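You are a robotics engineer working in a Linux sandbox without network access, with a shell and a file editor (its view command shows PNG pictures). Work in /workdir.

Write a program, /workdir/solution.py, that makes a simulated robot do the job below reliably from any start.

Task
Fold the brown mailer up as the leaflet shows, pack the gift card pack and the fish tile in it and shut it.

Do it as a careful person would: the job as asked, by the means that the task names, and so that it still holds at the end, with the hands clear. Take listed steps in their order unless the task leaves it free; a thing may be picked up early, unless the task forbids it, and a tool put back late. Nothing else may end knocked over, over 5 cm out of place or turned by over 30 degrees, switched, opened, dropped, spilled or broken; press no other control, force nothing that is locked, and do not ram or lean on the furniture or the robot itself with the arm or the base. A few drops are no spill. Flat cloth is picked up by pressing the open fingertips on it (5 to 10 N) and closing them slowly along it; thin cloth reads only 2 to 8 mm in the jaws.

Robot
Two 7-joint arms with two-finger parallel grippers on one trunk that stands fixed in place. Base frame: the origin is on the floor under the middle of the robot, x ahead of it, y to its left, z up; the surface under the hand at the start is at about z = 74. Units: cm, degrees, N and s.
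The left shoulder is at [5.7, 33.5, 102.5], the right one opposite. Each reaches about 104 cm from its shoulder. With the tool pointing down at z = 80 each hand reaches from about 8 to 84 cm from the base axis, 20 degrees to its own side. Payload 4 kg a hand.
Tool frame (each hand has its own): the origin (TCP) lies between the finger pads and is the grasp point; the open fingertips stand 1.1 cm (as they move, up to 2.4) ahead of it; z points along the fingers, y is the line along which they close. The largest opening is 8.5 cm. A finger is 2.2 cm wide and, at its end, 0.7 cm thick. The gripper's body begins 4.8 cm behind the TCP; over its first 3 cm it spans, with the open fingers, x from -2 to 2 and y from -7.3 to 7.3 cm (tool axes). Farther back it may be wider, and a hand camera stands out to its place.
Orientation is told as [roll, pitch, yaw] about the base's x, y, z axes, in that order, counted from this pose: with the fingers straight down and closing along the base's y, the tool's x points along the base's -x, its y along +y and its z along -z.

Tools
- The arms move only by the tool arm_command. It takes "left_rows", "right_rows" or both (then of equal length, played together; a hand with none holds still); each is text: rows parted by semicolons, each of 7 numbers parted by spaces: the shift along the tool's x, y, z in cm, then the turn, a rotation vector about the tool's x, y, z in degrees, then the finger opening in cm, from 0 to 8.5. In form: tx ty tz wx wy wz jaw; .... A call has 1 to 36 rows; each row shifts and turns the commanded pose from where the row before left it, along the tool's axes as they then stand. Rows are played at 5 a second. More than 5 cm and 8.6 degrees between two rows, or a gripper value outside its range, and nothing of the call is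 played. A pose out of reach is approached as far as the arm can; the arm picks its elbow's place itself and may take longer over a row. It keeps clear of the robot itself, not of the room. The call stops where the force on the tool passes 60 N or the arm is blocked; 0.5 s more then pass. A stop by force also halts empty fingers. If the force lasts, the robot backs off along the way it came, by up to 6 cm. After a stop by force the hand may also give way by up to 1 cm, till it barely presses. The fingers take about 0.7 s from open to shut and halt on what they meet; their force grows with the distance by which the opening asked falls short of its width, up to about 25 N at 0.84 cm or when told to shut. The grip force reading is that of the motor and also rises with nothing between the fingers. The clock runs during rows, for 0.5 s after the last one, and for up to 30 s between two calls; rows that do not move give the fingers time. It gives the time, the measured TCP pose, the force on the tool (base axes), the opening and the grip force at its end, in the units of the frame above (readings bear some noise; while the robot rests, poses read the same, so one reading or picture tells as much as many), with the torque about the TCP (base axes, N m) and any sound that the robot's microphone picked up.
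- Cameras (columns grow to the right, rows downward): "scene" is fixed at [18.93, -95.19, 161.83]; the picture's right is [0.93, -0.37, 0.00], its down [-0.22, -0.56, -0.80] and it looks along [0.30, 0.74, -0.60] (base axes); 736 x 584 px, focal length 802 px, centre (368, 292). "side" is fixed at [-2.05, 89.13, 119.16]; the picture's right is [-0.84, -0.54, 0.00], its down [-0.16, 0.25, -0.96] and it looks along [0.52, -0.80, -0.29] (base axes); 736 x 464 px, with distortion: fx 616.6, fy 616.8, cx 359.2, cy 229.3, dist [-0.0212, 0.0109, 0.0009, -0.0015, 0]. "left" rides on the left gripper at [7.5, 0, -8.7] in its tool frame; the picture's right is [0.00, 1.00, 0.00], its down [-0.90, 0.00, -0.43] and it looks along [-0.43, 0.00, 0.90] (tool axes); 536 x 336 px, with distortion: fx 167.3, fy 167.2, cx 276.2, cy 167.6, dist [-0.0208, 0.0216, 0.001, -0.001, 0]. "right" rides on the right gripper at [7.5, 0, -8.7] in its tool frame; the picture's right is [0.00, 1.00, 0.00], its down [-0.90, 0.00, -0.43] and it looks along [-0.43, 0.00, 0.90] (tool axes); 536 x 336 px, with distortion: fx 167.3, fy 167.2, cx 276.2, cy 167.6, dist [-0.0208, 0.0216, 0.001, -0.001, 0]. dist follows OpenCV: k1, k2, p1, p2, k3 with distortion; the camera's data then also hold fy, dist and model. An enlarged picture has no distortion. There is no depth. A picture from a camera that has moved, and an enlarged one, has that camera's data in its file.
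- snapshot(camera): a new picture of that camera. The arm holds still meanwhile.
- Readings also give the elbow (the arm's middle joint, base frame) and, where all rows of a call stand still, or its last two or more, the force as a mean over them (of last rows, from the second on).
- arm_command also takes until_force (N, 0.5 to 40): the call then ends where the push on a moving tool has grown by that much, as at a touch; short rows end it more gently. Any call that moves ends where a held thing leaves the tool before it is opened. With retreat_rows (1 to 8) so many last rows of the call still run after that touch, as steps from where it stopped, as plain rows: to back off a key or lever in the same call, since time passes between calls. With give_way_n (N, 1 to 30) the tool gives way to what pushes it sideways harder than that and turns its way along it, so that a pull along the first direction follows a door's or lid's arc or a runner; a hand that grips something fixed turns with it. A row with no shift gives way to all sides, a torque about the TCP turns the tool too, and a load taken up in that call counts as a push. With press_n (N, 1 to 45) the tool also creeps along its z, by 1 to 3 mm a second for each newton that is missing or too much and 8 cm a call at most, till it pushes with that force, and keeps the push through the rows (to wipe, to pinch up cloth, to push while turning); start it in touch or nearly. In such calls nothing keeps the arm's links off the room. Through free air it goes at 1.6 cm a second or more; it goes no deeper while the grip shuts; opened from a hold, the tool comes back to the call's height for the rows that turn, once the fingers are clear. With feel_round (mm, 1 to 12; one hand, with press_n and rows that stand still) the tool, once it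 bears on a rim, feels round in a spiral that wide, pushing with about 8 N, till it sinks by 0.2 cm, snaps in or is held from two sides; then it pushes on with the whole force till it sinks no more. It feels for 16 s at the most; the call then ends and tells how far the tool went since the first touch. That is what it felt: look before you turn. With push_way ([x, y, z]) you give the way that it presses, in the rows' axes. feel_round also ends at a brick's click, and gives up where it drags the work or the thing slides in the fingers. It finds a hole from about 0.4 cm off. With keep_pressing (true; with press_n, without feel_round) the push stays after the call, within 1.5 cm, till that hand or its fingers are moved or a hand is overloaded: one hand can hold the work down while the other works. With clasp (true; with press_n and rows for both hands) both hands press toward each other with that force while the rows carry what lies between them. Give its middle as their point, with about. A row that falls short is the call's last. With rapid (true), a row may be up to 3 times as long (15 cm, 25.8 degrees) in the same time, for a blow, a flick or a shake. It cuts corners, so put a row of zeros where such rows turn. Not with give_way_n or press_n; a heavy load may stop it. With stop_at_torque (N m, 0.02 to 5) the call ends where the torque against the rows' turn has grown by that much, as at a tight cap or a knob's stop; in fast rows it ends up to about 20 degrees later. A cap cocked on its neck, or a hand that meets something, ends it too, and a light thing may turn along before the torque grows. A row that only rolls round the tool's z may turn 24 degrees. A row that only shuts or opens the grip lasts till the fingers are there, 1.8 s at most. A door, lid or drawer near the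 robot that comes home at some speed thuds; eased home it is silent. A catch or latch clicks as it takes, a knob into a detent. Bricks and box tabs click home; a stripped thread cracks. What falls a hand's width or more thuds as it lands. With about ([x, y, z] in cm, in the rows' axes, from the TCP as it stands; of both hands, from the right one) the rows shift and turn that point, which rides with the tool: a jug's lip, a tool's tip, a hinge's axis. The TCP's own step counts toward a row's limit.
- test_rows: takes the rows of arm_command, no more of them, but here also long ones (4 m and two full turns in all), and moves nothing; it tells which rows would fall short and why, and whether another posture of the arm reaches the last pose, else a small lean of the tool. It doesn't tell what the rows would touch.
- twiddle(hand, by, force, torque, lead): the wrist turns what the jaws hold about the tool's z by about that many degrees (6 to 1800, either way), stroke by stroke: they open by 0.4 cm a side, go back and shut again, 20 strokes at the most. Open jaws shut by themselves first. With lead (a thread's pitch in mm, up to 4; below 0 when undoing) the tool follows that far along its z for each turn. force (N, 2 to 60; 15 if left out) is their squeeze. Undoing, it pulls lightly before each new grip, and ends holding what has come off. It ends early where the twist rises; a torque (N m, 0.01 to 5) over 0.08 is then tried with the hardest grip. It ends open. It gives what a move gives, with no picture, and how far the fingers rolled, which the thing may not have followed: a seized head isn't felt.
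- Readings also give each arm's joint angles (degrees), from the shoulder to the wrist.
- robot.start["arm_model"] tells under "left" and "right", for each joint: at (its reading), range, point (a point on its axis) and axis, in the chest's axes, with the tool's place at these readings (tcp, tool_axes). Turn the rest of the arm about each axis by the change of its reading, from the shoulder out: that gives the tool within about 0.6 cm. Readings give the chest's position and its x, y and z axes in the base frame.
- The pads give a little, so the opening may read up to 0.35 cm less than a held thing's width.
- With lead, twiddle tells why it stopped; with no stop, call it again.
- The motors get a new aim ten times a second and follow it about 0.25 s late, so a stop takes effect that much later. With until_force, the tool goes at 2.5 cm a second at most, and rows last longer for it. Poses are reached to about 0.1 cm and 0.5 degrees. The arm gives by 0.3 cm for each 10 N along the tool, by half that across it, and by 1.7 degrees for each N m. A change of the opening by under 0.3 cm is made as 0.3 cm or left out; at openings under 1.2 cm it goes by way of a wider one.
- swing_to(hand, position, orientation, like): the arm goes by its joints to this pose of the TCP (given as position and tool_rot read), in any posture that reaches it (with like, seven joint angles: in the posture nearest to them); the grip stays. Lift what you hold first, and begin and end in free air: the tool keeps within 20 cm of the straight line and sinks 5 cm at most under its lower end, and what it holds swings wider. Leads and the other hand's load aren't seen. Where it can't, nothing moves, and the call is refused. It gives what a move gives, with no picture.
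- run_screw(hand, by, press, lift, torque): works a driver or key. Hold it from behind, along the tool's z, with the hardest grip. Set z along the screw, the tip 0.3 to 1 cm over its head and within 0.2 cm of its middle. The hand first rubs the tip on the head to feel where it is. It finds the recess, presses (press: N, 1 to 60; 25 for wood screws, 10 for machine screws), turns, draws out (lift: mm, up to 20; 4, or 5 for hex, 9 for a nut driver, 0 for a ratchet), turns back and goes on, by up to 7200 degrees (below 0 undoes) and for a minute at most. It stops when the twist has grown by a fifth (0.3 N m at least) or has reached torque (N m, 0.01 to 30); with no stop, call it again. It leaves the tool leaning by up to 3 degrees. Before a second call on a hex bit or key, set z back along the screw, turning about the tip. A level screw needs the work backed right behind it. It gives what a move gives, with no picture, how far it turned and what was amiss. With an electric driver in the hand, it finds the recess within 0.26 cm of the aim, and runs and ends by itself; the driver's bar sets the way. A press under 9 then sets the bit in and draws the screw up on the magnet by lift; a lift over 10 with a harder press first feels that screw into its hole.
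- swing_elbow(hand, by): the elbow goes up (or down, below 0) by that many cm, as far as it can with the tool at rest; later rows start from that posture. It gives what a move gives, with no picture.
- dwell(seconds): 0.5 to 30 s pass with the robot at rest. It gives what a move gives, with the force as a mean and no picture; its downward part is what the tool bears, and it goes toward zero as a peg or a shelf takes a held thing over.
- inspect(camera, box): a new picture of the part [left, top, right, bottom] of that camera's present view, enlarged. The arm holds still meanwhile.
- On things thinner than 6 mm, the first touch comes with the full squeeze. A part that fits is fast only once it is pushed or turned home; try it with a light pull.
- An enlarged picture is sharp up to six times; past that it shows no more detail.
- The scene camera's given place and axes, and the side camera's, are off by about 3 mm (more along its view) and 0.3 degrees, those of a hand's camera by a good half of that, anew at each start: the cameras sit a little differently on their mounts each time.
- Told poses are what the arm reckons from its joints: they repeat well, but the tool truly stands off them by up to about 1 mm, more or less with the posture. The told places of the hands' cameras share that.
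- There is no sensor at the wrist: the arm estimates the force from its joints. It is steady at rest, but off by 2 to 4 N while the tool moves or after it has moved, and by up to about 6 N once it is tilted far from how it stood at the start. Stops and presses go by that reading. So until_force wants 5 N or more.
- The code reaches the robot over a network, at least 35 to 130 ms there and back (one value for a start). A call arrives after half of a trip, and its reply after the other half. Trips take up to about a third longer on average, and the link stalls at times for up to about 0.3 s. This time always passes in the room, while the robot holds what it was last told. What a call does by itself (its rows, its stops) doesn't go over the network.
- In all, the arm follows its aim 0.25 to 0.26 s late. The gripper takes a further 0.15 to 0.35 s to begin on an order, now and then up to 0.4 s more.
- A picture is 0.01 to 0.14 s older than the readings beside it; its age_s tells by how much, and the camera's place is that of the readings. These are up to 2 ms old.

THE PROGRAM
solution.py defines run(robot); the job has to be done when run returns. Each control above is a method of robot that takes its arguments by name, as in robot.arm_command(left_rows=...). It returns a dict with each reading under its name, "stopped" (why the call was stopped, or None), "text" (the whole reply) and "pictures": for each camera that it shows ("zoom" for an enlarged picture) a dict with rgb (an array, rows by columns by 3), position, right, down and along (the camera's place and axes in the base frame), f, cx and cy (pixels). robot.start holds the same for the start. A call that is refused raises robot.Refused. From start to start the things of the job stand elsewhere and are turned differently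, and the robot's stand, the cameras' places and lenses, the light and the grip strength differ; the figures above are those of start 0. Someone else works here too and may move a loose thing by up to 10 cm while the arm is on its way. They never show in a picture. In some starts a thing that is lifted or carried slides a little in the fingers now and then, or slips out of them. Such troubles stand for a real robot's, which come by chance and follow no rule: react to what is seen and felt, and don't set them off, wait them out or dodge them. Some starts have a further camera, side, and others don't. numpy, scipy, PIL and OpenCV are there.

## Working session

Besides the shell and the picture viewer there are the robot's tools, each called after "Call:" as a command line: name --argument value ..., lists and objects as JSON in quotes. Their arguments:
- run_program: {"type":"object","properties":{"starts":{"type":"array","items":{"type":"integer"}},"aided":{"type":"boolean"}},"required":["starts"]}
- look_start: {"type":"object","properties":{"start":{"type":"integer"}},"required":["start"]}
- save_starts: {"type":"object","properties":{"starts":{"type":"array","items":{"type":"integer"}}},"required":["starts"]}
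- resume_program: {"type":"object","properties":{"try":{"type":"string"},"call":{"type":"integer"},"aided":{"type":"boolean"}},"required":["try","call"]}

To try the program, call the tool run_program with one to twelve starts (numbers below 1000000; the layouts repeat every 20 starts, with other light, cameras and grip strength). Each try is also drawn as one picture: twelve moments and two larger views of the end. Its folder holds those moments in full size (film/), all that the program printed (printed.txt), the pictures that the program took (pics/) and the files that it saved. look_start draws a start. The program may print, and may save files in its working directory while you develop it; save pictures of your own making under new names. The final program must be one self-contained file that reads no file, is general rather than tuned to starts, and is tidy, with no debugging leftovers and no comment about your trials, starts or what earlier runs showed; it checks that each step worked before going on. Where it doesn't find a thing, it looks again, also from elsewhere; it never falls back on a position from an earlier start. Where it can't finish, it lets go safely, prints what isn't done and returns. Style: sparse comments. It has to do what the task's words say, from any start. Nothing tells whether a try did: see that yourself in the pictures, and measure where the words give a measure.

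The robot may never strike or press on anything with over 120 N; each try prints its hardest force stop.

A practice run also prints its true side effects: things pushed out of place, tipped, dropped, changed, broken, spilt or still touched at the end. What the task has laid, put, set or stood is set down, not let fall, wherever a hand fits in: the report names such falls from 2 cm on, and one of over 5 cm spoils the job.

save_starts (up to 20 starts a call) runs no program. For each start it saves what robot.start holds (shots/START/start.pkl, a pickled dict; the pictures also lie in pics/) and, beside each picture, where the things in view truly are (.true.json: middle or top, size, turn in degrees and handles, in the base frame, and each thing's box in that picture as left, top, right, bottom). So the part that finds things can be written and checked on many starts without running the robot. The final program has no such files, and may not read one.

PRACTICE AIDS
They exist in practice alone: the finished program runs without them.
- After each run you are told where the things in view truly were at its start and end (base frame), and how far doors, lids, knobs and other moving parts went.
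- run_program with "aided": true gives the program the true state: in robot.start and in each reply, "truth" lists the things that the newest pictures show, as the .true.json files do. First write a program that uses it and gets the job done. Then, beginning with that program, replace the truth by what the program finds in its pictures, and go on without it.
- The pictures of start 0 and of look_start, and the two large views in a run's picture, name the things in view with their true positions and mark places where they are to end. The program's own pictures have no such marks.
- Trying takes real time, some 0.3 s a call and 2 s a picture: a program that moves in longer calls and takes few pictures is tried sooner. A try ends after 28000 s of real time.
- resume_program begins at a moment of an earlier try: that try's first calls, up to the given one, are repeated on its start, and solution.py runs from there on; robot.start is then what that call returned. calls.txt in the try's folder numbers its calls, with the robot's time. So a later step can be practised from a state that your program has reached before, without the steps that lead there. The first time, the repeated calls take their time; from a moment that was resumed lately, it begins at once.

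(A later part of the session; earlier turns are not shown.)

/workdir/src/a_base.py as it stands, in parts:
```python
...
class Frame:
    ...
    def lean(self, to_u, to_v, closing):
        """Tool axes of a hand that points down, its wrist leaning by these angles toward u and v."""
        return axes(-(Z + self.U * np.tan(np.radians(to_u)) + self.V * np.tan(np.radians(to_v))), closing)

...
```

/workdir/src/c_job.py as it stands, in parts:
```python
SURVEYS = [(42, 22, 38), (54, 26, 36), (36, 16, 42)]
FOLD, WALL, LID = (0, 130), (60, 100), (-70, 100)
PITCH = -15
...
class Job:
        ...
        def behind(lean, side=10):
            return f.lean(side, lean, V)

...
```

```bash
cd /workdir; sed -n 401,900p src/c_job.py; cat src/d_run.py
```

```text
        arms.wait(5)
        self.go({'right': [wall(angle) for angle in np.linspace(aim, 75, 9)]})
        self.box.state.update(back=87, lid=-40, tuck=20)
        self.go({'right': [(f(0, 11, 3), behind(55), 0), (f(24, 11, 3.5), behind(55), 0)]})
        self.go({'left': [(f(0, -0.3, 14), on_base, 0), (f(-22, -2, 22), DOWN, 0)],
                 'right': [(f(26, 8, 12), behind(20), 0), (f(26, 2, 22), DOWN, 0)]}, step=3)

    def by_front_wall(self, hand, goal, aside):
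        """Pinches the front wall, leaning aside, takes the mailer to the goal and keeps hold. Returns the way off it."""
        f, s = self.box.frame(), SIDE[hand]

        def grip(f, r, jaw, angle=90):
            c, n = cs(angle)
            return f(s * aside * (0.21 + r * 0.018), -6.15 - r * c, 0.15 + r * n), f.lean(s * aside, 0, f.V * s), jaw

        self.go({hand: [grip(f, 16, 3, 87), grip(f, 9, 3, 87)]}, step=3)
        self.confirm()
        self.go({hand: [grip(f, 2.4, 3, 87), grip(f, 2.4, 0.7)]})
        self.arms.pinch(hand)
        self.go({hand: [grip(f.toward(goal, share), 2.4, 0) for share in np.linspace(0, 1, 6)]}, step=1.5)
        self.box.put(goal)
        return [grip(goal, 2.4, 3), grip(goal, 14, 3), (goal(s * 22, -6, 20), None, 0)]

    def bring_to(self, goal):
        hand, other = hands(wrist_range('right', self.box.frame()(0, -6.15, 2)) - 31)
        y = -SIDE[other] * (max(-SIDE[other] * goal.y, -SIDE[other] * self.box['y']) + 28)
        self.go({other: (vec(44, y, self.z + 28), rpy(0, 0, -SIDE[other] * 30), 0)}, step=4)
        self.go({hand: self.by_front_wall(hand, goal, 0)})

    def fold_ears(self, s):
        hand, other = hands(s)
        f = self.box.frame()
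        self.go({hand: (f(s * 22, -4, 16), f.lean(s * 35, 0, f.V * s), 0)}, step=3)
        way_off = self.by_front_wall(other, f, 20)
        for e, ear, hinge, forward in ((-1, 'front ear', 6.26, 0), (1, 'back ear', 6.7, 15)):
            rot = f.lean(s * 35, -forward, f.V * s)

            def at(angle, r=4.2):
                c, n = cs(angle)
                return f(s * (9.5 + r * c + 0.8 * n), e * (hinge - r * n + 0.8 * c), 3.2), rot, 0

            self.go({hand: [(f(s * 20, e * 10.7, 4.2), rot, 0), at(-35, 6.5), *map(at, np.linspace(-35, 145, 20))]})
            self.arms.wait(5)
            self.go({hand: [*map(at, np.linspace(145, 60, 5)), (f(s * 20, e * 2, 4.2), rot, 0)]})
            self.box.state[ear, s] = 85
        self.go({hand: (f(s * 22, -4, 18), rot, 0), other: way_off})

    def fold_side(self, s):
        """Takes up the side where it stands: flat, half raised, or rolled but not yet locked."""
        arms, f, outer = self.arms, self.box.frame(), self.box['outer', s]
        hand, other = hands(s)
        holder, level = f.lean(-s * 15, 0, f.V * s - f.U), f.lean(0, 0, -f.U)
        self.go({other: [(f(-s * 12, -2, 18), holder, 0), (f(-s * 4, 0, 10), holder, 0)],
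                 hand: [(f(s * 22, -2, 16), level, 4), (f(s * 22, 0, 8 if outer < 25 else 16), level, 4)]}, step=3)
        self.confirm()
        arms.hold_down(other, f(-s * 4, 0, 0), holder, 36 if outer < 25 else 26)
        if outer < 25:
            self.raise_side(s)
        if not self.locked and outer < 75:
            self.right_back_wall(other)
        if outer < 75:
            self.roll_side(s)
        else:
            self.go({hand: [(f(s * 9.4, 2.5, 10), level, 3), (f(s * 9.4, 2.5, 2.6), level, 3)]})
        self.press_ridge(s)
        self.go({hand: [(f(s * 9.4, -2, 10), None, None), (f(s * 18, -2, 18), level, 0)]})
        if arms.opening(other) > 0.12:
            arms.jaws(other, 3)
        self.go({other: [(arms.tip(other) + Z * 9, None, None), (f(-s * 20, -2, 18), None, 0)]})

    def raise_side(self, s):
        """Turns the inner wall up and draws the outer wall up after it."""
        f, hand = self.box.frame(), hands(s)[0]
        self.turn_up(hand, f(s * 16.62, 0, 0), s * f.U, 5.83, -f.U, jaw=4, depth=2.4)
        self.arms.ease(26)
        self.go({hand: [(f(s * (9.83 + 6.79 * c), 0, 1.65 + 6.79 * n), None, 0) for c, n in map(cs, np.linspace(10, 91, 16))]})
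        self.arms.wait(3)
        self.box.state.update({('outer', s): 47, ('inner', s): 25})
        self.go({hand: [(None, None, 3), (f(s * 11, 0, 15.5), None, 3), (f(s * 25, 0, 17), f.lean(s * 20, 0, -f.U), 3)]})

    def right_back_wall(self, hand):
        """Holds the back wall upright by one ear; leaning either way, it would jam the side that is rolled in."""
        arms, f, s = self.arms, self.box.frame(), SIDE[hand]
        level = f.lean(0, 0, -f.U)
        self.go({hand: [(arms.tip(hand) + Z * 8.5, None, 0), (f(s * 10, 2, 9), level, 4.5), (f(s * 10, 2.3, 2.8), level, 4.5),
                        (f(s * 9.5, 2.3, 2.8), level, 0.7)]}, step=1.5)
        idle = arms.lift_force(hand)
        arms.pinch(hand)
        self.go({hand: (f(s * 9.5, 1.9, 1.7), f.lean(0, -10, -f.U), 0)}, step=0.3)
        arms.bear(hand, 15, idle)
        self.go({hand: (arms.tip(hand) + Z * 0.25 + f.V * 0.1, None, None)})

    def roll_side(self, s):
        """One finger holds the outer wall up while the other rolls the inner wall over it and down."""
        f, hand = self.box.frame(), hands(s)[0]

        def jaws(u_in, z_in, u_out, z_out):
            tilt = np.degrees(np.arctan2(z_in - z_out, u_out - u_in))
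            return f(s * (u_in + u_out) / 2, 2.5, (z_in + z_out) / 2), f.lean(s * tilt, 0, -f.U), np.hypot(u_out - u_in, z_in - z_out)

        self.go({hand: [jaws(24, 12, 28, 7.5), jaws(18.5, 8.5, 22.5, 4)]})
        self.go({hand: [jaws(15.5, 8.5, 19.5, 4), jaws(12.5, 9, 16.5, 4.5), jaws(9.5, 9.3, 13.5, 4.8)]}, step=1)
        self.go({hand: [jaws(7.8, 9, 11.5, 4.3), jaws(6.6, 8.4, 10.2, 3.6)]}, step=0.7)
        self.go({hand: [jaws(9.2 - 3.9 * cs(a)[0], 6.3 - 3.9 * cs(a)[1], 10, np.interp(a, (-30, 0, 45, 90), (3.6, 3.3, 2.5, 2.4)))
                        for a in np.linspace(-25, 78, 22)]})
        self.go({hand: [jaws(8.55, 2.6, 10.05, 2.6)] * 3})

    def press_ridge(self, s):
        """Tilted astride the wall, the palm comes down on the ridge and presses the tabs into their slots."""
        arms, f, (hand, other) = self.arms, self.box.frame(), hands(s)
        self.go({hand: (f(s * 9.4, 2.8, 2.8), f.lean(0, -35, -f.U), 1.5)}, step=1, turn=5)
        arms.jaws(hand, 0.9)
        arms.heard, idle = '', arms.lift_force(hand)
        self.go({hand: (f(s * 9.4, 2.8, 1.3), None, None)}, step=0.3, may_stop=True)
        for force in (20, 30, 38, 15, 38, 44, 15, 44):
            arms.bear(hand, force, idle)
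            arms.wait(1)
            if 'click' in arms.heard:
                self.locked.add(s)
                break
            if force > 30 and not arms.holding:
                self.go({other: (arms.aimed_tip(other) + Z * 0.1, None, None)}, may_stop=True)
        arms.bear(hand, 34, idle)
        arms.wait(4)
        self.go({hand: (arms.tip(hand) + Z * 0.6, None, None)}, may_stop=True)
        arms.jaws(hand, 2.5)
        self.box.state.update(locked_angles(s))

    @staticmethod
    def lid_axes(f, lean):
        """For a lid that leans back by this angle: a point on it, the way up along it and its inward normal."""
        c, s = cs(lean)
        along, inward = f.V * s + Z * c, Z * s - f.V * c
        return (lambda u, l, d=0: f(u, 6.15, 6.23) + along * l + inward * d), along, inward

    def lid_lean(self):
        return 90 - self.box['back'] - self.box['lid']

    def fold_wing(self, s):
        f, rest = self.box.frame(), self.lid_lean()
        hand, other = hands(s)
        out = f.U * s
        on, along, inward = self.lid_axes(f, 22)
        holder = axes(out * cs(20)[1] - along * cs(20)[0], inward * s)

        def grip(lean, l, jaw, d=0):
            return self.lid_axes(f, lean)[0](s * (0.5 - (l - 10.5) * 0.36), l, d), holder, jaw

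        def push(angle, r=4.0):
            (c, n), (ct, st) = cs(angle), cs(np.interp(angle, (40, 130), (0, 38)))
            return (on(s * (8.7 + r * c + 0.8 * n), 7.2, r * n - 0.8 * c),
                    axes(-(unit(along + out) * ct + inward * st), -inward * s), 0)

        self.go({other: [(f(-s * 12, 8, 28), holder, 5), grip(rest, 19, 5, 1.5)],
                 hand: (f(s * 24, 4, 20), f.lean(s * 35, 0, f.V * s), 0)}, step=2.5)
        self.confirm()
        self.go({other: [grip(rest, 11, 5, 0.8), grip(rest, 10.5, 2), grip(rest, 10.5, 0.7)]}, step=1.5)
        self.arms.pinch(other)
        self.go({other: grip(22, 10.5, 0)}, step=1)
        self.go({hand: [push(-25, 8), *map(push, np.linspace(-25, 160, 30))]})
        self.arms.wait(5)
        self.go({hand: [*map(push, np.linspace(160, 70, 6)), (f(s * 22, 4, 18), None, 0)]})
        self.box.state['wing', s] = 94
        self.go({other: [grip(22, 10.5, 3), grip(22, 19, 3, 1), (f(-s * 18, 6, 28), f.lean(-s * 20, 0, -f.V * s), 0)]})

    def fold_tuck(self):
        """Bends the flap over in the pinch; the light mailer rocks back on its edge for that."""
        f, rest = self.box.frame(), self.lid_lean()
        first, rock = self.box['tuck'] - rest, max(0, 50 - rest)

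        def grip(tilt, angle, r, jaw):
            v, z = 11.97 * cs(rest)[1] - 0.15, 6.23 + 11.97 * cs(rest)[0]
            (c, s), (ca, sa) = cs(tilt), cs(angle)
            way = Z * ca - f.V * sa
            return f(0, 6.3 + v * c + z * s, z * c - v * s) + way * r, axes(-way, f.V * ca + Z * sa), jaw

        self.go({'left': (f(-28, 0, 28), DOWN, 0), 'right': [(f(10, 8, 30), f.lean(0, 0, f.V), 4), grip(0, first + 10, 10, 4)]}, step=3)
        self.confirm()
        self.go({'right': [grip(0, first, 2.5, 4), grip(0, first, 2.3, 0.7)]})
        self.arms.pinch('right')
        self.go({'right': [grip(rock * t, first + (65 - first) * t, 2.3, 0) for t in np.linspace(0, 1, 11)]})
        self.arms.wait(5)
        last = 68 - rest
        self.go({'right': [grip(rock * (1 - t), 65 + (last - 65) * t, 2.3, 0) for t in np.linspace(0, 1, 5)]})
        self.box.state['tuck'] = 67
        self.go({'right': [grip(0, last, 2.3, 3), grip(0, last, 10, 3), (f(16, -2, 28), DOWN, 0)]})

    def lower_lid(self):
        """Brings the lid over, wings first, until its crease keeps it half shut."""
        f, rest = self.box.frame(), self.lid_lean()
        U, V = f.U, f.V
        low, high = axes(-(U * 0.7 + V * 0.35 + Z * 0.62), -U), axes(-(U * 0.5 + V * 0.25 + Z * 0.8), -U)
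        holder = axes(V * 0.42 + U * 0.25 - Z * 0.91, -U)

        def push(angle, l=7, u=4.5, rot=low, gap=0.15):
            on, _, inward = self.lid_axes(f, -angle)
            return touch(on(u, l, -gap), rot, inward)

        self.go({'left': [(f(-10, -5, 20), DOWN, 0), (f(-3, -6.4, 13), holder, 0)],
                 'right': [(f(22, 8, 18), low, 0), push(-rest - 15, u=16, gap=1)]}, step=3)
        self.confirm()
        self.go({'right': push(-rest - 15, gap=1)}, step=3)
        self.arms.hold_down('left', f(-3, -6.4, 6.4), holder, 22)
        self.go({'right': [*map(push, np.linspace(-rest - 15, 10, 10)), push(20, 8, 3), push(30, 9, 1.5, high), push(40, 9.5, 0, high)]})
        self.arms.wait(3)
        self.go({'left': [(f(-3, -6.5, 7), None, 0), (f(-3, -8, 7.2), None, 0), (f(-6, -11, 8), f.lean(-10, -10, -U), 0),
                          (f(-18, -10, 10), DOWN, 0), (f(-22, -4, 18), DOWN, 0)]})
        self.go({'right': [push(angle, l, 0, high) for angle, l in ((45, 8.5), (50, 7), (55, 6), (62, 6), (70, 6), (76, 6))]})
        self.arms.wait(5)
        self.box.state['lid'] = 42
        self.go({'right': [*(push(angle, 6, 0, high) for angle in (60, 45, 30)), (f(8, 8, 20), high, 0)]})

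    def shut(self):
        """One hand straddles the lid's crease and presses the lid down, the other steers the flap in."""
        f = self.box.frame()
        U, V = f.U, f.V
        steer = axes(U * 0.3 + V * 0.3 - Z, -U)

        def straddle(tilt, above=0):
            c, s = cs(tilt)
            closing, up = V * c - Z * s, Z * c + V * s
            return f(0, 6.4, 5.4) - closing * 2.5 + up * above, axes(-(up * cs(25)[0] + U * cs(25)[1]), closing), 5

        def flap(lid, angle, r):
            (on, along, inward), (c, s) = self.lid_axes(f, -lid), cs(angle)
            way = inward * c - along * s
            return touch(on(0, 11.97 + r * c, r * s) - way * 0.15, steer, way)

        self.go({'right': [(f(8, 8, 22), straddle(30)[1], 5), straddle(40, 7)],
                 'left': [(f(-13, -7, 20), DOWN, 0), (f(-1, -11.5, 17), steer, 0)]}, step=3)
        self.confirm()
        self.go({'right': [straddle(42, 3), straddle(43)]}, step=0.6)
        self.go({'left': [flap(55, angle, 4.3) for angle in (35, *range(45, 121, 5))]})
        for tilt, lid, angle, r in ((38, 61, 119, 4.3), (34.5, 65, 117, 4.1), (31, 69, 114, 3.6), (27.5, 73, 110, 2.9)):
            self.go({'right': straddle(tilt), 'left': flap(lid, angle, r)}, step=0.5)
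        self.go({'left': [(f(-1, -9, 9), None, 0), (f(-22, -6, 20), DOWN, 0)]})
        self.go({'right': straddle(13)}, turn=3)
        self.arms.wait(3)
        self.box.state.update(lid=90, tuck=89)
        self.go({'right': [straddle(13, 5), (f(0, -3.5, 9), f.lean(20, 0, V), 0), (f(0, -3.5, 7.5), None, 0)]})
        self.go({'right': (f(0, -3.5, 6.4), None, 0)}, step=0.3)
        self.arms.wait(5)
        self.go({'right': [(f(2, -3.5, 12), None, 0), (f(20, -2, 22), DOWN, 0)]})

    # The course of the job

    def withdraw(self):
        """Lets go, backs both hands off along their fingers and raises them, pointing down."""
        arms = self.arms
        arms.holding = None
        arms.sync()

        def upright(hand):
            return axes(-Z, arms.pose(hand)[1][:, 1])

        for move in (lambda hand: (arms.tip(hand) + Z * 0.2, None, min(8, max(3, arms.opening(hand) + 1.2))),
                     lambda hand: (arms.tip(hand) - arms.pose(hand)[1][:, 2] * 8, None, None),
                     lambda hand: (arms.tip(hand) + vec(0, -SIDE[hand] * 3, 5), upright(hand), None),
                     lambda hand: (vec(*arms.tip(hand)[:2] - SIDE[hand] * vec(0, 7), self.z + 28), None, None)):
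            for hand in HANDS:
                arms.attempt({hand: move(hand)})

    def achieve(self, what, act, measure, done, tries=4):
        for _ in range(tries):
            if done():
                return
            try:
                act()
            except Trouble as trouble:
                print('%s: %s' % (what, trouble))
                self.withdraw()
            measure()
        if not done():
            raise Unfinished(what + ' did not succeed')

    def place(self, goal, free=None):
        self.achieve('moving the mailer', lambda: self.bring_to(goal), lambda: self.look(free),
                     lambda: self.box.frame().near(goal, 2.5, 7))

    def fold(self, what, act, wanted, free=None, at=None, also=lambda: True):
        """Folds until the hinges are measured within their wanted ranges."""
        free = {**dict.fromkeys(wanted, FOLD), **(free or {})}

        def act_in_place():
            if at:
                self.place(at, free)
            act()

        self.achieve(what, act_in_place, lambda: self.look(free),
                     lambda: also() and all(low <= self.box[hinge] <= high for hinge, (low, high) in wanted.items()))

    def set_aside(self, item, done):
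        self.achieve('setting the %s aside' % item.name, lambda: self.park(item), lambda: self.look_at(item, self.hand_for(item)), done)

    def clear_the_table(self):
        for item in self.items.values():
            self.set_aside(item, lambda: self.is_clear(item))

    def lay_out(self):
        self.look()
        self.achieve('laying the blank out', lambda: (self.clear_the_table(), self.shove()), self.look,
                     lambda: self.box.frame().near(self.laid_out(np.clip(self.box['y'], 0, 4)), 1.2, 3.5), tries=6)
        self.clear_the_table()

    def steps(self):
        middle, lid = self.middle(), {'lid': LID, 'tuck': FOLD}
        walls = {'front': WALL, 'back': WALL, **lid}
        yield 'laying the blank out', lambda what: self.lay_out()
        yield 'the front wall', lambda what: self.fold(what, self.fold_front, {'front': (70, 110)})
        yield 'the back wall', lambda what: self.fold(what, self.fold_back, {'back': (70, 110)}, lid, self.drawn_in())
        for s, side in ((-1, 'left'), (1, 'right')):
            yield 'the %s ears' % side, lambda what, s=s: self.fold(
                what, lambda: self.fold_ears(s), {('front ear', s): (50, 120), ('back ear', s): (50, 120)}, walls, middle)
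        for s, side in ((1, 'right'), (-1, 'left')):
            yield 'the %s side' % side, lambda what, s=s: self.fold(
                what, lambda: self.fold_side(s), {('outer', s): (78, 102)}, {('ridge', s): FOLD, ('inner', s): FOLD, **walls},
                middle, lambda: s in self.locked)
        for s, side in ((1, 'right'), (-1, 'left')):
            yield 'the %s wing' % side, lambda what, s=s: self.fold(what, lambda: self.fold_wing(s), {('wing', s): (78, 120)}, lid, middle)
        yield 'the tuck flap', lambda what: self.fold(what, self.fold_tuck, {'tuck': (50, 110)}, lid, middle)
        for item in self.items.values():
            yield 'packing the ' + item.name, lambda what, item=item: self.achieve(
                what, lambda: self.pack(item), lambda: self.look_inside(item), lambda: item.name in self.slots)
        yield 'lowering the lid', lambda what: self.fold(what, self.lower_lid, {'lid': (25, 100)}, lid, middle)
        yield 'shutting the lid', lambda what: self.fold(what, self.shut, {'lid': (85, 100)}, lid)


def run(robot):
    job = Job(robot)
    left = ['looking the table over', 'all that follows']
    try:
        job.start()
        steps = list(job.steps())
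        for i, (what, step) in enumerate(steps):
            left = [name for name, _ in steps[i:]]
            step(what)
        print('The mailer is folded, packed and shut.')
    except (Trouble, Unfinished, robot.Refused) as reason:
        job.withdraw()
        print('Stopped: %s. Not done: %s.' % (reason, ', '.join(left)))
```

```bash
cd /workdir; cat dev/b.py; cat dev/dbg.py; cat dev/sum.sh; cat dev/seg.sh; ls; ls runs 2>/dev/null | tail -5
```

```text
import sys,glob,pickle
# b.py [last] [run step]
src=''.join(open(f).read() for f in sorted(glob.glob('/workdir/src/[a-d]_*.py')))
if sys.argv[1:]==['final']: open('/workdir/solution.py','w').write(src); sys.exit()
last=int(sys.argv[1]) if len(sys.argv)>1 else 99; res=None
if len(sys.argv)>3:
    r=sys.argv[2].split('_'); d=glob.glob('/workdir/runs/%03d_*%s'%(int(r[0]),''.join(r[1:])))[0]; res=open(d+'/st%02d.pkl'%int(sys.argv[3]),'rb').read(); print(d.split('/')[-1],'call',pickle.loads(res)['n'])
    import zlib,base64; res='__import__("zlib").decompress(__import__("base64").b64decode(%r))'%base64.b64encode(zlib.compress(res))
open('/workdir/solution.py','w').write(src+open('/workdir/dev/dbg.py').read()+'\nLAST=%d\nRESUME=%s\n'%(last,res))


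# ---- development harness ----
import pickle, sys, os, traceback, time
from PIL import Image
np.set_printoptions(precision=2, suppress=True, linewidth=200)
_L=open('log.txt','w')
def log(*a): _L.write(' '.join(map(str,a))+'\n'); _L.flush()
def print_(*a): log('PRINT',*a); print(*a)
NM={'front':'front wall','back':'back wall','lid':'lid','tuck':'tuck flap'}
for s_,w_ in ((-1,'left'),(1,'right')):
    NM.update({('front ear',s_):w_+' front ear',('back ear',s_):w_+' back ear',('outer',s_):w_+' outer wall',('ridge',s_):w_+' wall top',('inner',s_):w_+' inner wall',('wing',s_):w_+' lid wing'})
def short(k): return k if isinstance(k,str) else ''.join(w[0] for w in k[0].split())+'LR'[k[1]>0]
class Spy:
    def __init__(s,robot,n0=0):
        s.r=robot; s.start=robot.start; s.Refused=robot.Refused; s.n=n0; s.T={}; s.last=robot.start; s.note(robot.start); s.prev=''
    def note(s,r):
        for t in r.get('truth',[]): s.T[t['name'].replace('brown mailer ','')]=dict(t,n=s.n)
    def pose(s):
        m=s.T.get('brown mailer')
        if not m: return None
        yaw=m['yaw']; a,b=s.T.get('left outer wall'),s.T.get('right outer wall')
        if a and b and a['n']==b['n']==m['n']:
            d=np.array(b['pivot'])-a['pivot']; y2=np.degrees(np.arctan2(d[1],d[0])); yaw=yaw+np.clip(wrap(y2-yaw),-.5,.5)
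        return (*m['centre'][:2],yaw)
    def __getattr__(s,name):
        def call(**kw):
            r=getattr(s.r,name)(**kw); s.n+=1; s.note(r)
            if name in ('inspect','snapshot'): return r
            s.last=r
            fr=sys._getframe(1)
            while fr.f_code.co_name in ('go','jaws','wait','take','pinch','<lambda>','untwist','attempt','carry','keep_down'): fr=fr.f_back
            hs=[h for h in HANDS if h+'_rows' in kw or kw.get('hand')==h]
            def tip(h): return np.array(r[h+'_position'])+rpy(*r[h+'_tool_rot'])[:,2]*ahead(np.clip(r[h+'_opening'],0,8.5))
            p=s.pose(); tr=''
            if p:
                tr='%.1f %.1f %.1f'%p+(' tilt%d'%s.T['brown mailer']['tilt'] if s.T['brown mailer']['tilt'] else '')
                now={short(k):round(s.T[v]['now']) for k,v in NM.items() if v in s.T}
                old=getattr(s,'old',{}); tr+=''.join(' %s=%d'%(k,v) for k,v in now.items() if abs(v-old.get(k,0))>=2); s.old={k:(v if abs(v-old.get(k,0))>=2 else old.get(k,0)) for k,v in now.items()}
                for k in ITEMS:
                    if k in s.T:
                        c=tuple(s.T[k]['centre']); o=s.__dict__.setdefault('io',{})
                        if k in o and np.abs(np.subtract(c,o[k])).max()>.25: tr+=' %s%s/%d%s'%(k[:4],c,s.T[k]['yaw'],'T%d'%s.T[k]['tilt'] if s.T[k].get('tilt') else '')
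                        o[k]=c
            extra=[l[:150] for l in r['text'].split('\n') if not l.startswith(('time_s','left_','right_','chest','left joints','right joints','stopped','stops so far'))]
            log('#%d %s:%d'%(s.n,fr.f_code.co_name,fr.f_lineno),' '.join('%s(%.1f %.1f %.2f)F(%.0f %.0f %.0f)%s'%(h[0],*tip(h),*r[h+'_wrist_force'],'o%.2f'%r[h+'_opening'] if r[h+'_opening']>.05 else '') for h in hs),'STOP '+re.sub(r'stopped in row |the force on the tool |[(]the readings.*|; the commanded.*','',str(r['stopped']))[:90] if r['stopped'] else '',extra or '','|',tr)
            for h in hs:
                j=r[h+'_joint angles']
                if j[5]<12 or abs(j[6])>170 or j[3]>140: log('   J',h,[round(x) for x in j])
            if 'out of reach' in r['text']: log('   joints',r['left_joint angles'],r['right_joint angles'])
            return r
        return call
Spy.old={}
_fit=Job.fit; _misfit=Fit.misfit; MIS=[]
def misfit(s,state):
    m=_misfit(s,state); MIS.append((m,dict(state))); return m
Fit.misfit=misfit
def draw(thing,views,state,name):
    ims=[]
    for v in views[:2]:
        im=v.rgb.copy()
        for p in thing.parts(state): cv2.polylines(im,[cv2.convexHull((v.project(p)*16).astype(np.int32))],True,(0,255,255),1,cv2.LINE_AA,4)
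        ims.append(im)
    Image.fromarray(np.hstack(ims)).save(name+'.jpg',quality=88)
_vi=View.__init__
def vi(s,picture,height): _vi(s,picture,height); s.rgb=picture['rgb']; s.pic=picture
View.__init__=vi
def err(spy,thing,st):
    if thing.name in ITEMS:
        t=spy.T.get(thing.name); return 'err %.2f %.2f %.1f'%(st['x']-t['centre'][0],st['y']-t['centre'][1],wrap(st['yaw']-t['yaw'],180)) if t else ''
    p=spy.pose(); return 'err %.2f %.2f %.1f'%(st['x']-p[0],st['y']-p[1],wrap(st['yaw']-p[2])) if p else ''
def fit(s,thing,views,free=None,search=False):
    MIS.clear(); st0=dict(thing.state); t0=time.process_time(); ok=_fit(s,thing,views,free,search); spy=s.robot
    st=MIS[-1][1] if MIS else thing.state
    log('FIT@%d'%spy.n,thing.name[:6],'ok' if ok else 'BAD','m',' '.join('%.2f'%m for m,_ in MIS),'(%.1f %.1f %.1f)'%(st['x'],st['y'],st['yaw']),err(spy,thing,st),' '.join('%s=%.0f/%s'%(short(k),st[k],'%.0f'%spy.T[NM[k]]['now'] if NM[k] in spy.T else '?') for k in (free or {})))
    draw(thing,views,st,'f%03d'%spy.n)
    pickle.dump(dict(name=thing.name,st0=st0,free=free,search=search,pics=[{k:v_ for k,v_ in v.pic.items()} for v in views],T=spy.T,pose=spy.pose(),z=s.z),open('f%03d_%s.pkl'%(spy.n,thing.name[:4]),'wb'))
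    return ok
Job.fit=fit
def confirm(s,*a,**k):
    got=[]; mf=Fit.misfit
    def m(f,st): r=mf(f,st); got.append((f,r)); return r
    Fit.misfit=m
    try: return _confirm(s,*a,**k)
    finally:
        Fit.misfit=mf
        if got:
            f,r=got[-1]; log('CONF@%d'%s.robot.n,'m %.2f'%r,err(s.robot,s.box,s.box.state)); draw(s.box,f.views,s.box.state,'c%03d'%s.robot.n)
            pickle.dump(dict(st=dict(s.box.state),pics=[v.pic for v in f.views],T=s.robot.T,pose=s.robot.pose(),z=s.z),open('c%03d.pkl'%s.robot.n,'wb'))
_confirm=Job.is_in_place; Job.is_in_place=confirm
def save(job,i):
    pickle.dump(dict(box=job.box.state,items={k:v.state for k,v in job.items.items()},z=job.z,table=job.table.__dict__,slots=job.slots,mounts=job.mounts,n=job.robot.n,i=i,
        extra={k:v for k,v in job.__dict__.items() if k not in('doubted','robot','arms','go','box','items','table','z','slots','mounts')}),open('st%02d.pkl'%i,'wb'))
def run(robot):
    import builtins
    globals()['print']=lambda *a:(log('PRINT',*a),builtins.print(*a))
    first=0
    try:
        if RESUME:
            d=pickle.loads(RESUME); spy=Spy(robot,d['n']); job=Job.__new__(Job); job.robot=spy; job.arms=Arms(spy); job.go=job.arms.go
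            job.z=d['z']; job.table=Table.__new__(Table); job.table.__dict__.update(d['table']); job.slots=d['slots']; job.mounts=d['mounts']; job.locked=set(); job.doubted=None; job.__dict__.update(d['extra'])
            job.box=Thing('mailer'); job.box.state=d['box']; job.items={k:Thing(k,**v) for k,v in d['items'].items()}; first=d['i']
        else:
            spy=Spy(robot); job=Job(spy); job.start(); log('TABLE z %.2f edge %.1f foot %.1f'%(job.z,job.table.edge,job.table.foot))
            t=job.table; Image.fromarray((np.dstack([t.leaflet*255,t.top*120+t.open*100,job.in_the_way()*200])[::-1,::-1]).astype('u1')).save('table.png')
        for i,(what,step) in enumerate(job.steps()):
            if i<first: continue
            save(job,i); log('STEP',i,what,'call',spy.n,'t=%.0f'%spy.last['time_s'])
            if i>LAST: break
            step(what)
        else: log('DONE t=%.0f'%spy.last['time_s'])
    except Exception as e:
        log('ABORT',repr(e)[:200],spy.last['left_joint angles'],spy.last['right_joint angles'])
        if not isinstance(e,(Trouble,Unfinished)): log(traceback.format_exc()[-900:])
#!/bin/sh
# short summary of the last k runs
for d in $(ls -d /workdir/runs/* | sort -t/ -k4 -n | tail -${1:-1}); do echo == $(basename $d) $(grep TABLE $d/log.txt); grep -E "^(STEP|PRINT|ABORT|DONE|FIT.*BAD|Trace|  File|[A-Za-z]*Error)|passed its limit|click|out of reach" $d/log.txt | grep -v "withdraw" | sed -E 's/^#([0-9]+).*F\([^ ]* [^ ]* ([^)]*)\).*click.*/STEP c\1:\2N x x/; s/^#([0-9]+) press.*click.*/STEP c\1 x x/' | cut -c1-${2:-150} | awk '/^STEP c/{s=s" "$2;next}/^STEP/{s=s" "$2"@"$(NF-1);next}{if(s)print "S"s; s=""; print}END{if(s)print "S"s}' | head -${3:-14}; done
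#!/bin/sh
# seg.sh RUN_START step [width] [grep -v pattern]
awk -v s="$2" '/^STEP/{on=($2==s)} on' /workdir/runs/$(echo $1 | sed 's/_/_start/')/log.txt | grep -vE "${4:-^   J}" | sed 's/ (right hand)//;s/ (left hand)//;s/the held thing left the tool/HL/;s/   */ /g' | cut -c1-${3:-150}
dev
pics
runs
shots
solution.py
src
start0
072_start100
072_start103
072_start104
072_start115
072_start118
```

```bash
cd /workdir; cat dev/mock.py; cat dev/rf.py
```

```text
import sys,pickle,glob
src=''.join(open(f).read() for f in sorted(glob.glob('/workdir/src/[a-c]_*.py')))
exec(compile(src,'sol','exec'))
def metrics(hand,p,R):
    w=p-31.0*R[:,2]-SHOULDER[hand]; d=np.linalg.norm(w); el=np.degrees(np.arcsin(w[2]/d)); az=np.arctan2(w[1],w[0])
    A=np.degrees(np.arccos(np.clip((42.08**2+d*d-31.43**2)/(2*42.08*d),-1,1))); j2=90-el-A
    h=vec(np.cos(az),np.sin(az),0); e=42.08*(h*cs(j2)[1]+Z*cs(j2)[0]); fa=unit(w-e)
    n=np.cross(Z,h); j6=np.degrees(np.arccos(np.clip(fa@R[:,2],-1,1)))*np.sign(np.cross(fa,R[:,2])@n)
    return d,j2,j6
class Mock:
    def __init__(s):
        st=pickle.load(open('/workdir/shots/101/start.pkl','rb')); s.start=st; s.P={h:[vec(46,-SIDE[h]*20,104),DOWN,0] for h in HANDS}; s.start=dict(st,**s.reply()); s.seen={}
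    def reply(s):
        r={'text':'heard: click','stopped':None}
        for h,(p,R,j) in s.P.items():
            r[h+'_position']=list(p); r[h+'_tool_rot']=list(Rotation.from_matrix(R@np.diag([-1.,1,-1])).as_euler('xyz',degrees=True)); r[h+'_opening']=max(j,.3) if j<4.4 or j>4.6 else 5.45; r[h+'_wrist_force']=[0,0,0]; r[h+'_joint angles']=[-15,20,-50,80,17,85,143]
        return r
    def dwell(s,**k): return s.reply()
    def arm_command(s,**k):
        fr=sys._getframe(1)
        while fr.f_code.co_name in ('go','jaws','pinch','hold_down'): fr=fr.f_back
        for h in HANDS:
            for row in k.get(h+'_rows','').split(';'):
                if not row: continue
                v=np.array(row.split(),float); p,R,j=s.P[h]; s.P[h]=[p+R@v[:3],R@turned(v[3:6]),v[6]]
                s.seen.setdefault((fr.f_code.co_name,fr.f_lineno,h),[]).append(metrics(h,*s.P[h][:2]))
        return s.reply()
    def report(s,tag):
        for k,v in s.seen.items():
            v=np.array(v); lo,hi=v.min(0),v.max(0)
            bad=[t for t,c in (('near%.0f'%lo[0],lo[0]<29),('far%.0f'%hi[0],hi[0]>70),('j2=%.0f'%lo[1],lo[1]<6),('j6=%.0f'%lo[2],lo[2]<5),('j6=%.0f'%hi[2],hi[2]>110)) if c]
            if bad: print(tag,*k,*bad)
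        s.seen={}
def job(edge=26,foot=72.5):
    m=Mock(); J=Job(m); J.is_in_place=lambda *a:True; J.arms.bear=lambda *a:None
    J.table=Table.__new__(Table); J.table.__dict__.update(pickle.load(open('/workdir/runs/063_start101/st01.pkl','rb'))['table']); J.table.edge=edge; J.table.foot=foot
    return m,J
if __name__=='__main__':
    m,J=job(*map(float,sys.argv[1:3])); dx=float(sys.argv[3]) if len(sys.argv)>3 else 0
    def do(tag,fn,*a): J.stand_by(); fn(*a); J.stand_by(); m.report(tag)
    J.box.put(J.laid_out()); do('front',J.fold_front); do('back',J.fold_back); do('bring',J.bring_to,J.middle())
    f=J.middle(); J.box.put(Frame(f.x+dx,f.y,f.yaw,74)); J.box.state.update(lid=-23,back=80)
    for s in (-1,1): do('ears%d'%s,J.fold_ears,s)
    for s in (1,-1): do('side%d'%s,J.fold_side,s)
    for s in (1,-1): do('wing%d'%s,J.fold_wing,s)
    do('tuck',J.fold_tuck); do('lower',J.lower_lid); do('shut',J.shut)
# refit saved fits offline: rf.py run [pattern]
import sys,pickle,glob,time
exec(open('/workdir/src/a_base.py').read()+open('/workdir/src/b_see.py').read())
def load(f):
    d=pickle.load(open(f,'rb')); vs=[View(p,d['z']) for p in d['pics']]
    st=sorted(glob.glob(f.rsplit('/',1)[0]+'/st*.pkl'))
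    if st: tb=Table.__new__(Table); tb.__dict__.update(pickle.load(open(st[0],'rb'))['table'])
    else: tb=Table(vs,d['z'])
    th=Thing(d['name']); th.state=d['st0']; return d,vs,tb,th
if __name__=='__main__':
  for f in sorted(glob.glob('/workdir/runs/%03d_*/f%s.pkl'%(int(sys.argv[1]),sys.argv[2] if len(sys.argv)>2 else '*'))):
    d,vs,tb,th=load(f); F=Fit(th,vs,tb,d['free']); s=F.refine(F.search() if d['search'] else th.state)
    p=d['pose'] if d['name']=='mailer' else (*d['T'][d['name']]['centre'][:2],d['T'][d['name']]['yaw'])
    print(f[-13:],'m%.2f err %.2f %.2f %.1f'%(F.misfit(s),s['x']-p[0],s['y']-p[1],wrap(s['yaw']-p[2],180)),{k:round(s[k]) for k in d['free'] or {}},tb.edge,tb.foot)
```

```bash
cd /workdir; sh dev/seg.sh 072_100 3 170 xxxx | head -30; python3 dev/mock.py 26 72.5; python3 dev/mock.py 30.5 78; python3 dev/mock.py 21 68
```

```text
STEP 3 the left ears call 82 t=162
#83 bring_to:994 l(44.0 28.0 102.02)F(1 -1 -0) | 38.1 -6.6 -100.0
#84 by_front_wall:983 r(31.8 -5.1 83.05)F(-0 0 -2)o2.99 | 38.1 -6.6 -100.5
CONF@86 m 0.08 err 0.24 0.20 0.3
#87 by_front_wall:985 r(32.3 -5.2 76.48)F(2 3 -3)o0.82 | 38.5 -6.6 -100.6
#88 by_front_wall:986 r(32.4 -5.2 76.51)F(2 2 -3)o0.27 | 38.4 -6.5 -100.5 front=90 back=79
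#89 by_front_wall:987 r(36.4 0.1 76.50)F(-0 -1 -1)o0.27 | 42.6 -0.2 -90.3 back=77
#90 bring_to:995 r(36.4 -21.9 93.93)F(1 0 -1) | 42.6 -0.2 -90.0 front=84
#91 hover:617 l(46.6 19.9 102.03)F(-0 -1 1) r(46.4 -19.9 101.96)F(1 -1 -1) | 42.6 -0.2 -90.0
FIT@93 mailer ok m 0.03 (42.8 -0.1 -90.2) err 0.20 0.15 -0.2 feL=0/-6 beL=0/-12 front=85/84 back=71/77 lid=-15/-24 tuck=20/23
#94 fold_ears:1000 l(39.0 22.0 90.01)F(-0 -2 -0) | 42.6 -0.2 -90.0
#95 by_front_wall:983 r(36.0 -7.3 83.15)F(2 -2 -1)o3.09 | 42.6 -0.2 -90.0
CONF@97 m 0.08 err 0.20 0.15 -0.2
#98 by_front_wall:985 r(36.7 -5.0 76.54)F(-0 -2 0)o0.75 | 43.0 -0.2 -89.0
 J right [5, 39, -33, 124, 16, 11, 45]
#99 by_front_wall:986 r(36.7 -5.0 76.55)F(0 -1 0)o0.27 | 42.9 -0.3 -90.0 front=89
 J right [5, 39, -33, 124, 16, 11, 45]
#100 by_front_wall:987 r(36.7 -5.0 76.55)F(-0 -1 0)o0.27 | 42.9 -0.3 -90.0
 J right [5, 39, -33, 124, 16, 11, 45]
#101 fold_ears:1009 l(39.6 6.5 77.21)F(0 -1 -1) | 42.8 -0.3 -90.3 back=75 feL=151
#102 fold_ears:1010 | 42.9 -0.3 -90.3
#103 fold_ears:1011 l(41.0 20.0 78.22)F(0 -2 -0) | 42.9 -0.3 -90.3 feL=87
#104 fold_ears:1009 l(46.5 6.3 77.25)F(-1 -1 2) | 42.9 -0.4 -90.6 back=77 beL=142
 J left [27, 41, 19, 127, -104, 43, 170]
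#105 fold_ears:1010 | 42.9 -0.4 -90.6
#106 fold_ears:1011 l(45.0 19.9 78.24)F(-0 -0 2) | 42.9 -0.3 -90.3 beL=82
 J left [40, 80, 90, 132, -95, 117, 176]
#107 fold_ears:1013 l(45.0 19.8 78.24)F(-0 -0 1) r(36.7 -5.0 76.54)F(1 -0 0)o0.31 ['left hand out of reach, approached as far as the arm can: row 1 (row 1: joint 6, 7 at 
 J left [40, 80, 90, 132, -95, 117, 176]
 J right [5, 39, -33, 124, 16, 11, 45]
front attempt 236 right j2=4
front fold_front 927 right j2=3
back attempt 236 right j2=4
back fold_back 946 left j6=-9
back fold_back 949 left j6=-20
back turn_up 901 right far71
back turn_up 902 right far71
back fold_back 951 left j6=-18
back fold_back 952 left j6=-17
back fold_back 971 right far72 j6=118
back fold_back 972 left j6=-15
back fold_back 972 right j2=3
ears-1 fold_ears 1009 left near26 j6=-34
ears-1 fold_ears 1011 left j6=-35
ears1 fold_ears 1009 right near26 j6=-34
ears1 fold_ears 1011 right j6=-35
side1 press_ridge 1078 right j6=-30
side1 press_ridge 1079 right j6=-30
side1 press_ridge 1081 right j6=-31
side1 press_ridge 1092 right j6=-31
side1 press_ridge 1093 right j6=-31
side1 fold_side 1033 right j6=-30
side-1 press_ridge 1078 left j6=-30
side-1 press_ridge 1079 left j6=-30
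side-1 press_ridge 1081 left j6=-31
side-1 press_ridge 1092 left j6=-31
side-1 press_ridge 1093 left j6=-31
side-1 fold_side 1033 left j6=-30
wing1 fold_wing 1127 right j6=-28
wing1 fold_wing 1129 right j6=-29
wing-1 fold_wing 1127 left j6=-28
wing-1 fold_wing 1129 left j6=-29
tuck fold_tuck 1148 right j6=-55
tuck fold_tuck 1151 right j6=-55
tuck fold_tuck 1153 right j2=5
lower lower_lid 1170 left near29 j6=-15
lower lower_lid 1173 left near28 j6=-14
shut shut 1202 left j6=2
shut shut 1203 left j6=4
front attempt 236 right j2=5
front fold_front 927 right j2=5
back attempt 236 right j2=6
back fold_back 946 left j6=-8
back fold_back 949 left j6=-19
back turn_up 901 right far72
back turn_up 902 right far72
back fold_back 951 left j6=-17
back fold_back 952 left j6=-17
back fold_back 971 right far73 j6=123
back fold_back 972 left j6=-14
back fold_back 972 right j2=4
ears-1 fold_ears 1009 left near26 j6=-34
ears-1 fold_ears 1011 left j6=-35
ears1 fold_ears 1009 right near26 j6=-34
ears1 fold_ears 1011 right j6=-35
side1 press_ridge 1078 right j6=-30
side1 press_ridge 1079 right j6=-30
side1 press_ridge 1081 right j6=-31
side1 press_ridge 1092 right j6=-31
side1 press_ridge 1093 right j6=-31
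side1 fold_side 1033 right j6=-30
side-1 press_ridge 1078 left j6=-30
side-1 press_ridge 1079 left j6=-30
side-1 press_ridge 1081 left j6=-31
side-1 press_ridge 1092 left j6=-31
side-1 press_ridge 1093 left j6=-31
side-1 fold_side 1033 left j6=-30
wing1 fold_wing 1127 right j6=-28
wing1 fold_wing 1129 right j6=-29
wing-1 fold_wing 1127 left j6=-28
wing-1 fold_wing 1129 left j6=-29
tuck fold_tuck 1148 right j6=-55
tuck fold_tuck 1151 right j6=-55
tuck fold_tuck 1153 right j2=5
lower lower_lid 1170 left near29 j6=-15
lower lower_lid 1173 left near28 j6=-14
shut shut 1202 left j6=2
shut shut 1203 left j6=4
front attempt 236 right j2=-1
front fold_front 927 right j2=-3
back attempt 236 right j2=-2
back fold_back 946 left j6=-12
back fold_back 949 left j6=-25
back fold_back 951 left j6=-23
back fold_back 952 left j6=-21
back fold_back 972 left j6=-18
back fold_back 972 right j2=-4
bring by_front_wall 983 right j2=6
ears-1 fold_ears 1009 left near26 j6=-34
ears-1 fold_ears 1011 left j6=-35
ears1 fold_ears 1009 right near26 j6=-34
ears1 fold_ears 1011 right j6=-35
side1 press_ridge 1078 right j6=-30
side1 press_ridge 1079 right j6=-30
side1 press_ridge 1081 right j6=-31
side1 press_ridge 1092 right j6=-31
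side1 press_ridge 1093 right j6=-31
side1 fold_side 1033 right j6=-30
side-1 press_ridge 1078 left j6=-30
side-1 press_ridge 1079 left j6=-30
side-1 press_ridge 1081 left j6=-31
side-1 press_ridge 1092 left j6=-31
side-1 press_ridge 1093 left j6=-31
side-1 fold_side 1033 left j6=-30
wing1 fold_wing 1127 right j6=-28
wing1 fold_wing 1129 right j6=-29
wing-1 fold_wing 1127 left j6=-28
wing-1 fold_wing 1129 left j6=-29
tuck fold_tuck 1148 right j6=-55
tuck fold_tuck 1151 right j6=-55
tuck fold_tuck 1153 right j2=5
lower lower_lid 1170 left near29 j6=-15
lower lower_lid 1173 left near28 j6=-14
shut shut 1202 left j6=2
shut shut 1203 left j6=4
```

```bash
cd /workdir; python3 - <<'E'
import re
p='src/c_job.py'; s=open(p).read()
def rep(a,b,n=1):
    global s
    assert s.count(a)==n,(a,s.count(a)); s=s.replace(a,b)
rep("FOLD, WALL, LID = (0, 130), (60, 100), (-70, 100)","FOLD, WALL, LID, TUCK = (0, 130), (60, 100), (-70, 100), (0, 100)")
rep("{'lid': LID, 'tuck': FOLD}","{'lid': LID, 'tuck': TUCK}")
rep("""        for e, ear, hinge, forward in ((-1, 'front ear', 6.26, 0), (1, 'back ear', 6.7, 15)):
            rot = f.lean(s * 35, -forward, f.V * s)
""","""        for e, ear, hinge, lean in ((-1, 'front ear', 6.26, 8), (1, 'back ear', 6.7, -12)):
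            rot = f.lean(s * 35, lean, f.V * s + f.U * (0.2 + 0.2 * e))
""")
rep("[(f(0, 11, 3), behind(55), 0), (f(24, 11, 3.5), behind(55), 0)]","[(f(0, 11, 3), behind(48), 0), (f(24, 11, 3.5), behind(48), 0)]")
rep("first, rock = self.box['tuck'] - rest, max(0, 50 - rest)","first, rock = min(self.box['tuck'], 50) - rest, max(0, 50 - rest)")
rep("lambda: item.name in self.slots)","lambda: item.name in self.slots, tries=6)")
open(p,'w').write(s)
E
python3 dev/mock.py 26 72.5 | grep -E "ears|back"; python3 dev/b.py
```

```text
back attempt 236 right j2=4
back fold_back 946 left j6=-9
back fold_back 949 left j6=-20
back turn_up 901 right far71
back turn_up 902 right far71
back fold_back 951 left j6=-18
back fold_back 952 left j6=-17
back fold_back 972 left j6=-15
back fold_back 972 right j2=3
ears-1 fold_ears 1009 left j6=-34
ears-1 fold_ears 1011 left j6=-34
ears1 fold_ears 1009 right j6=-34
ears1 fold_ears 1011 right j6=-34
```

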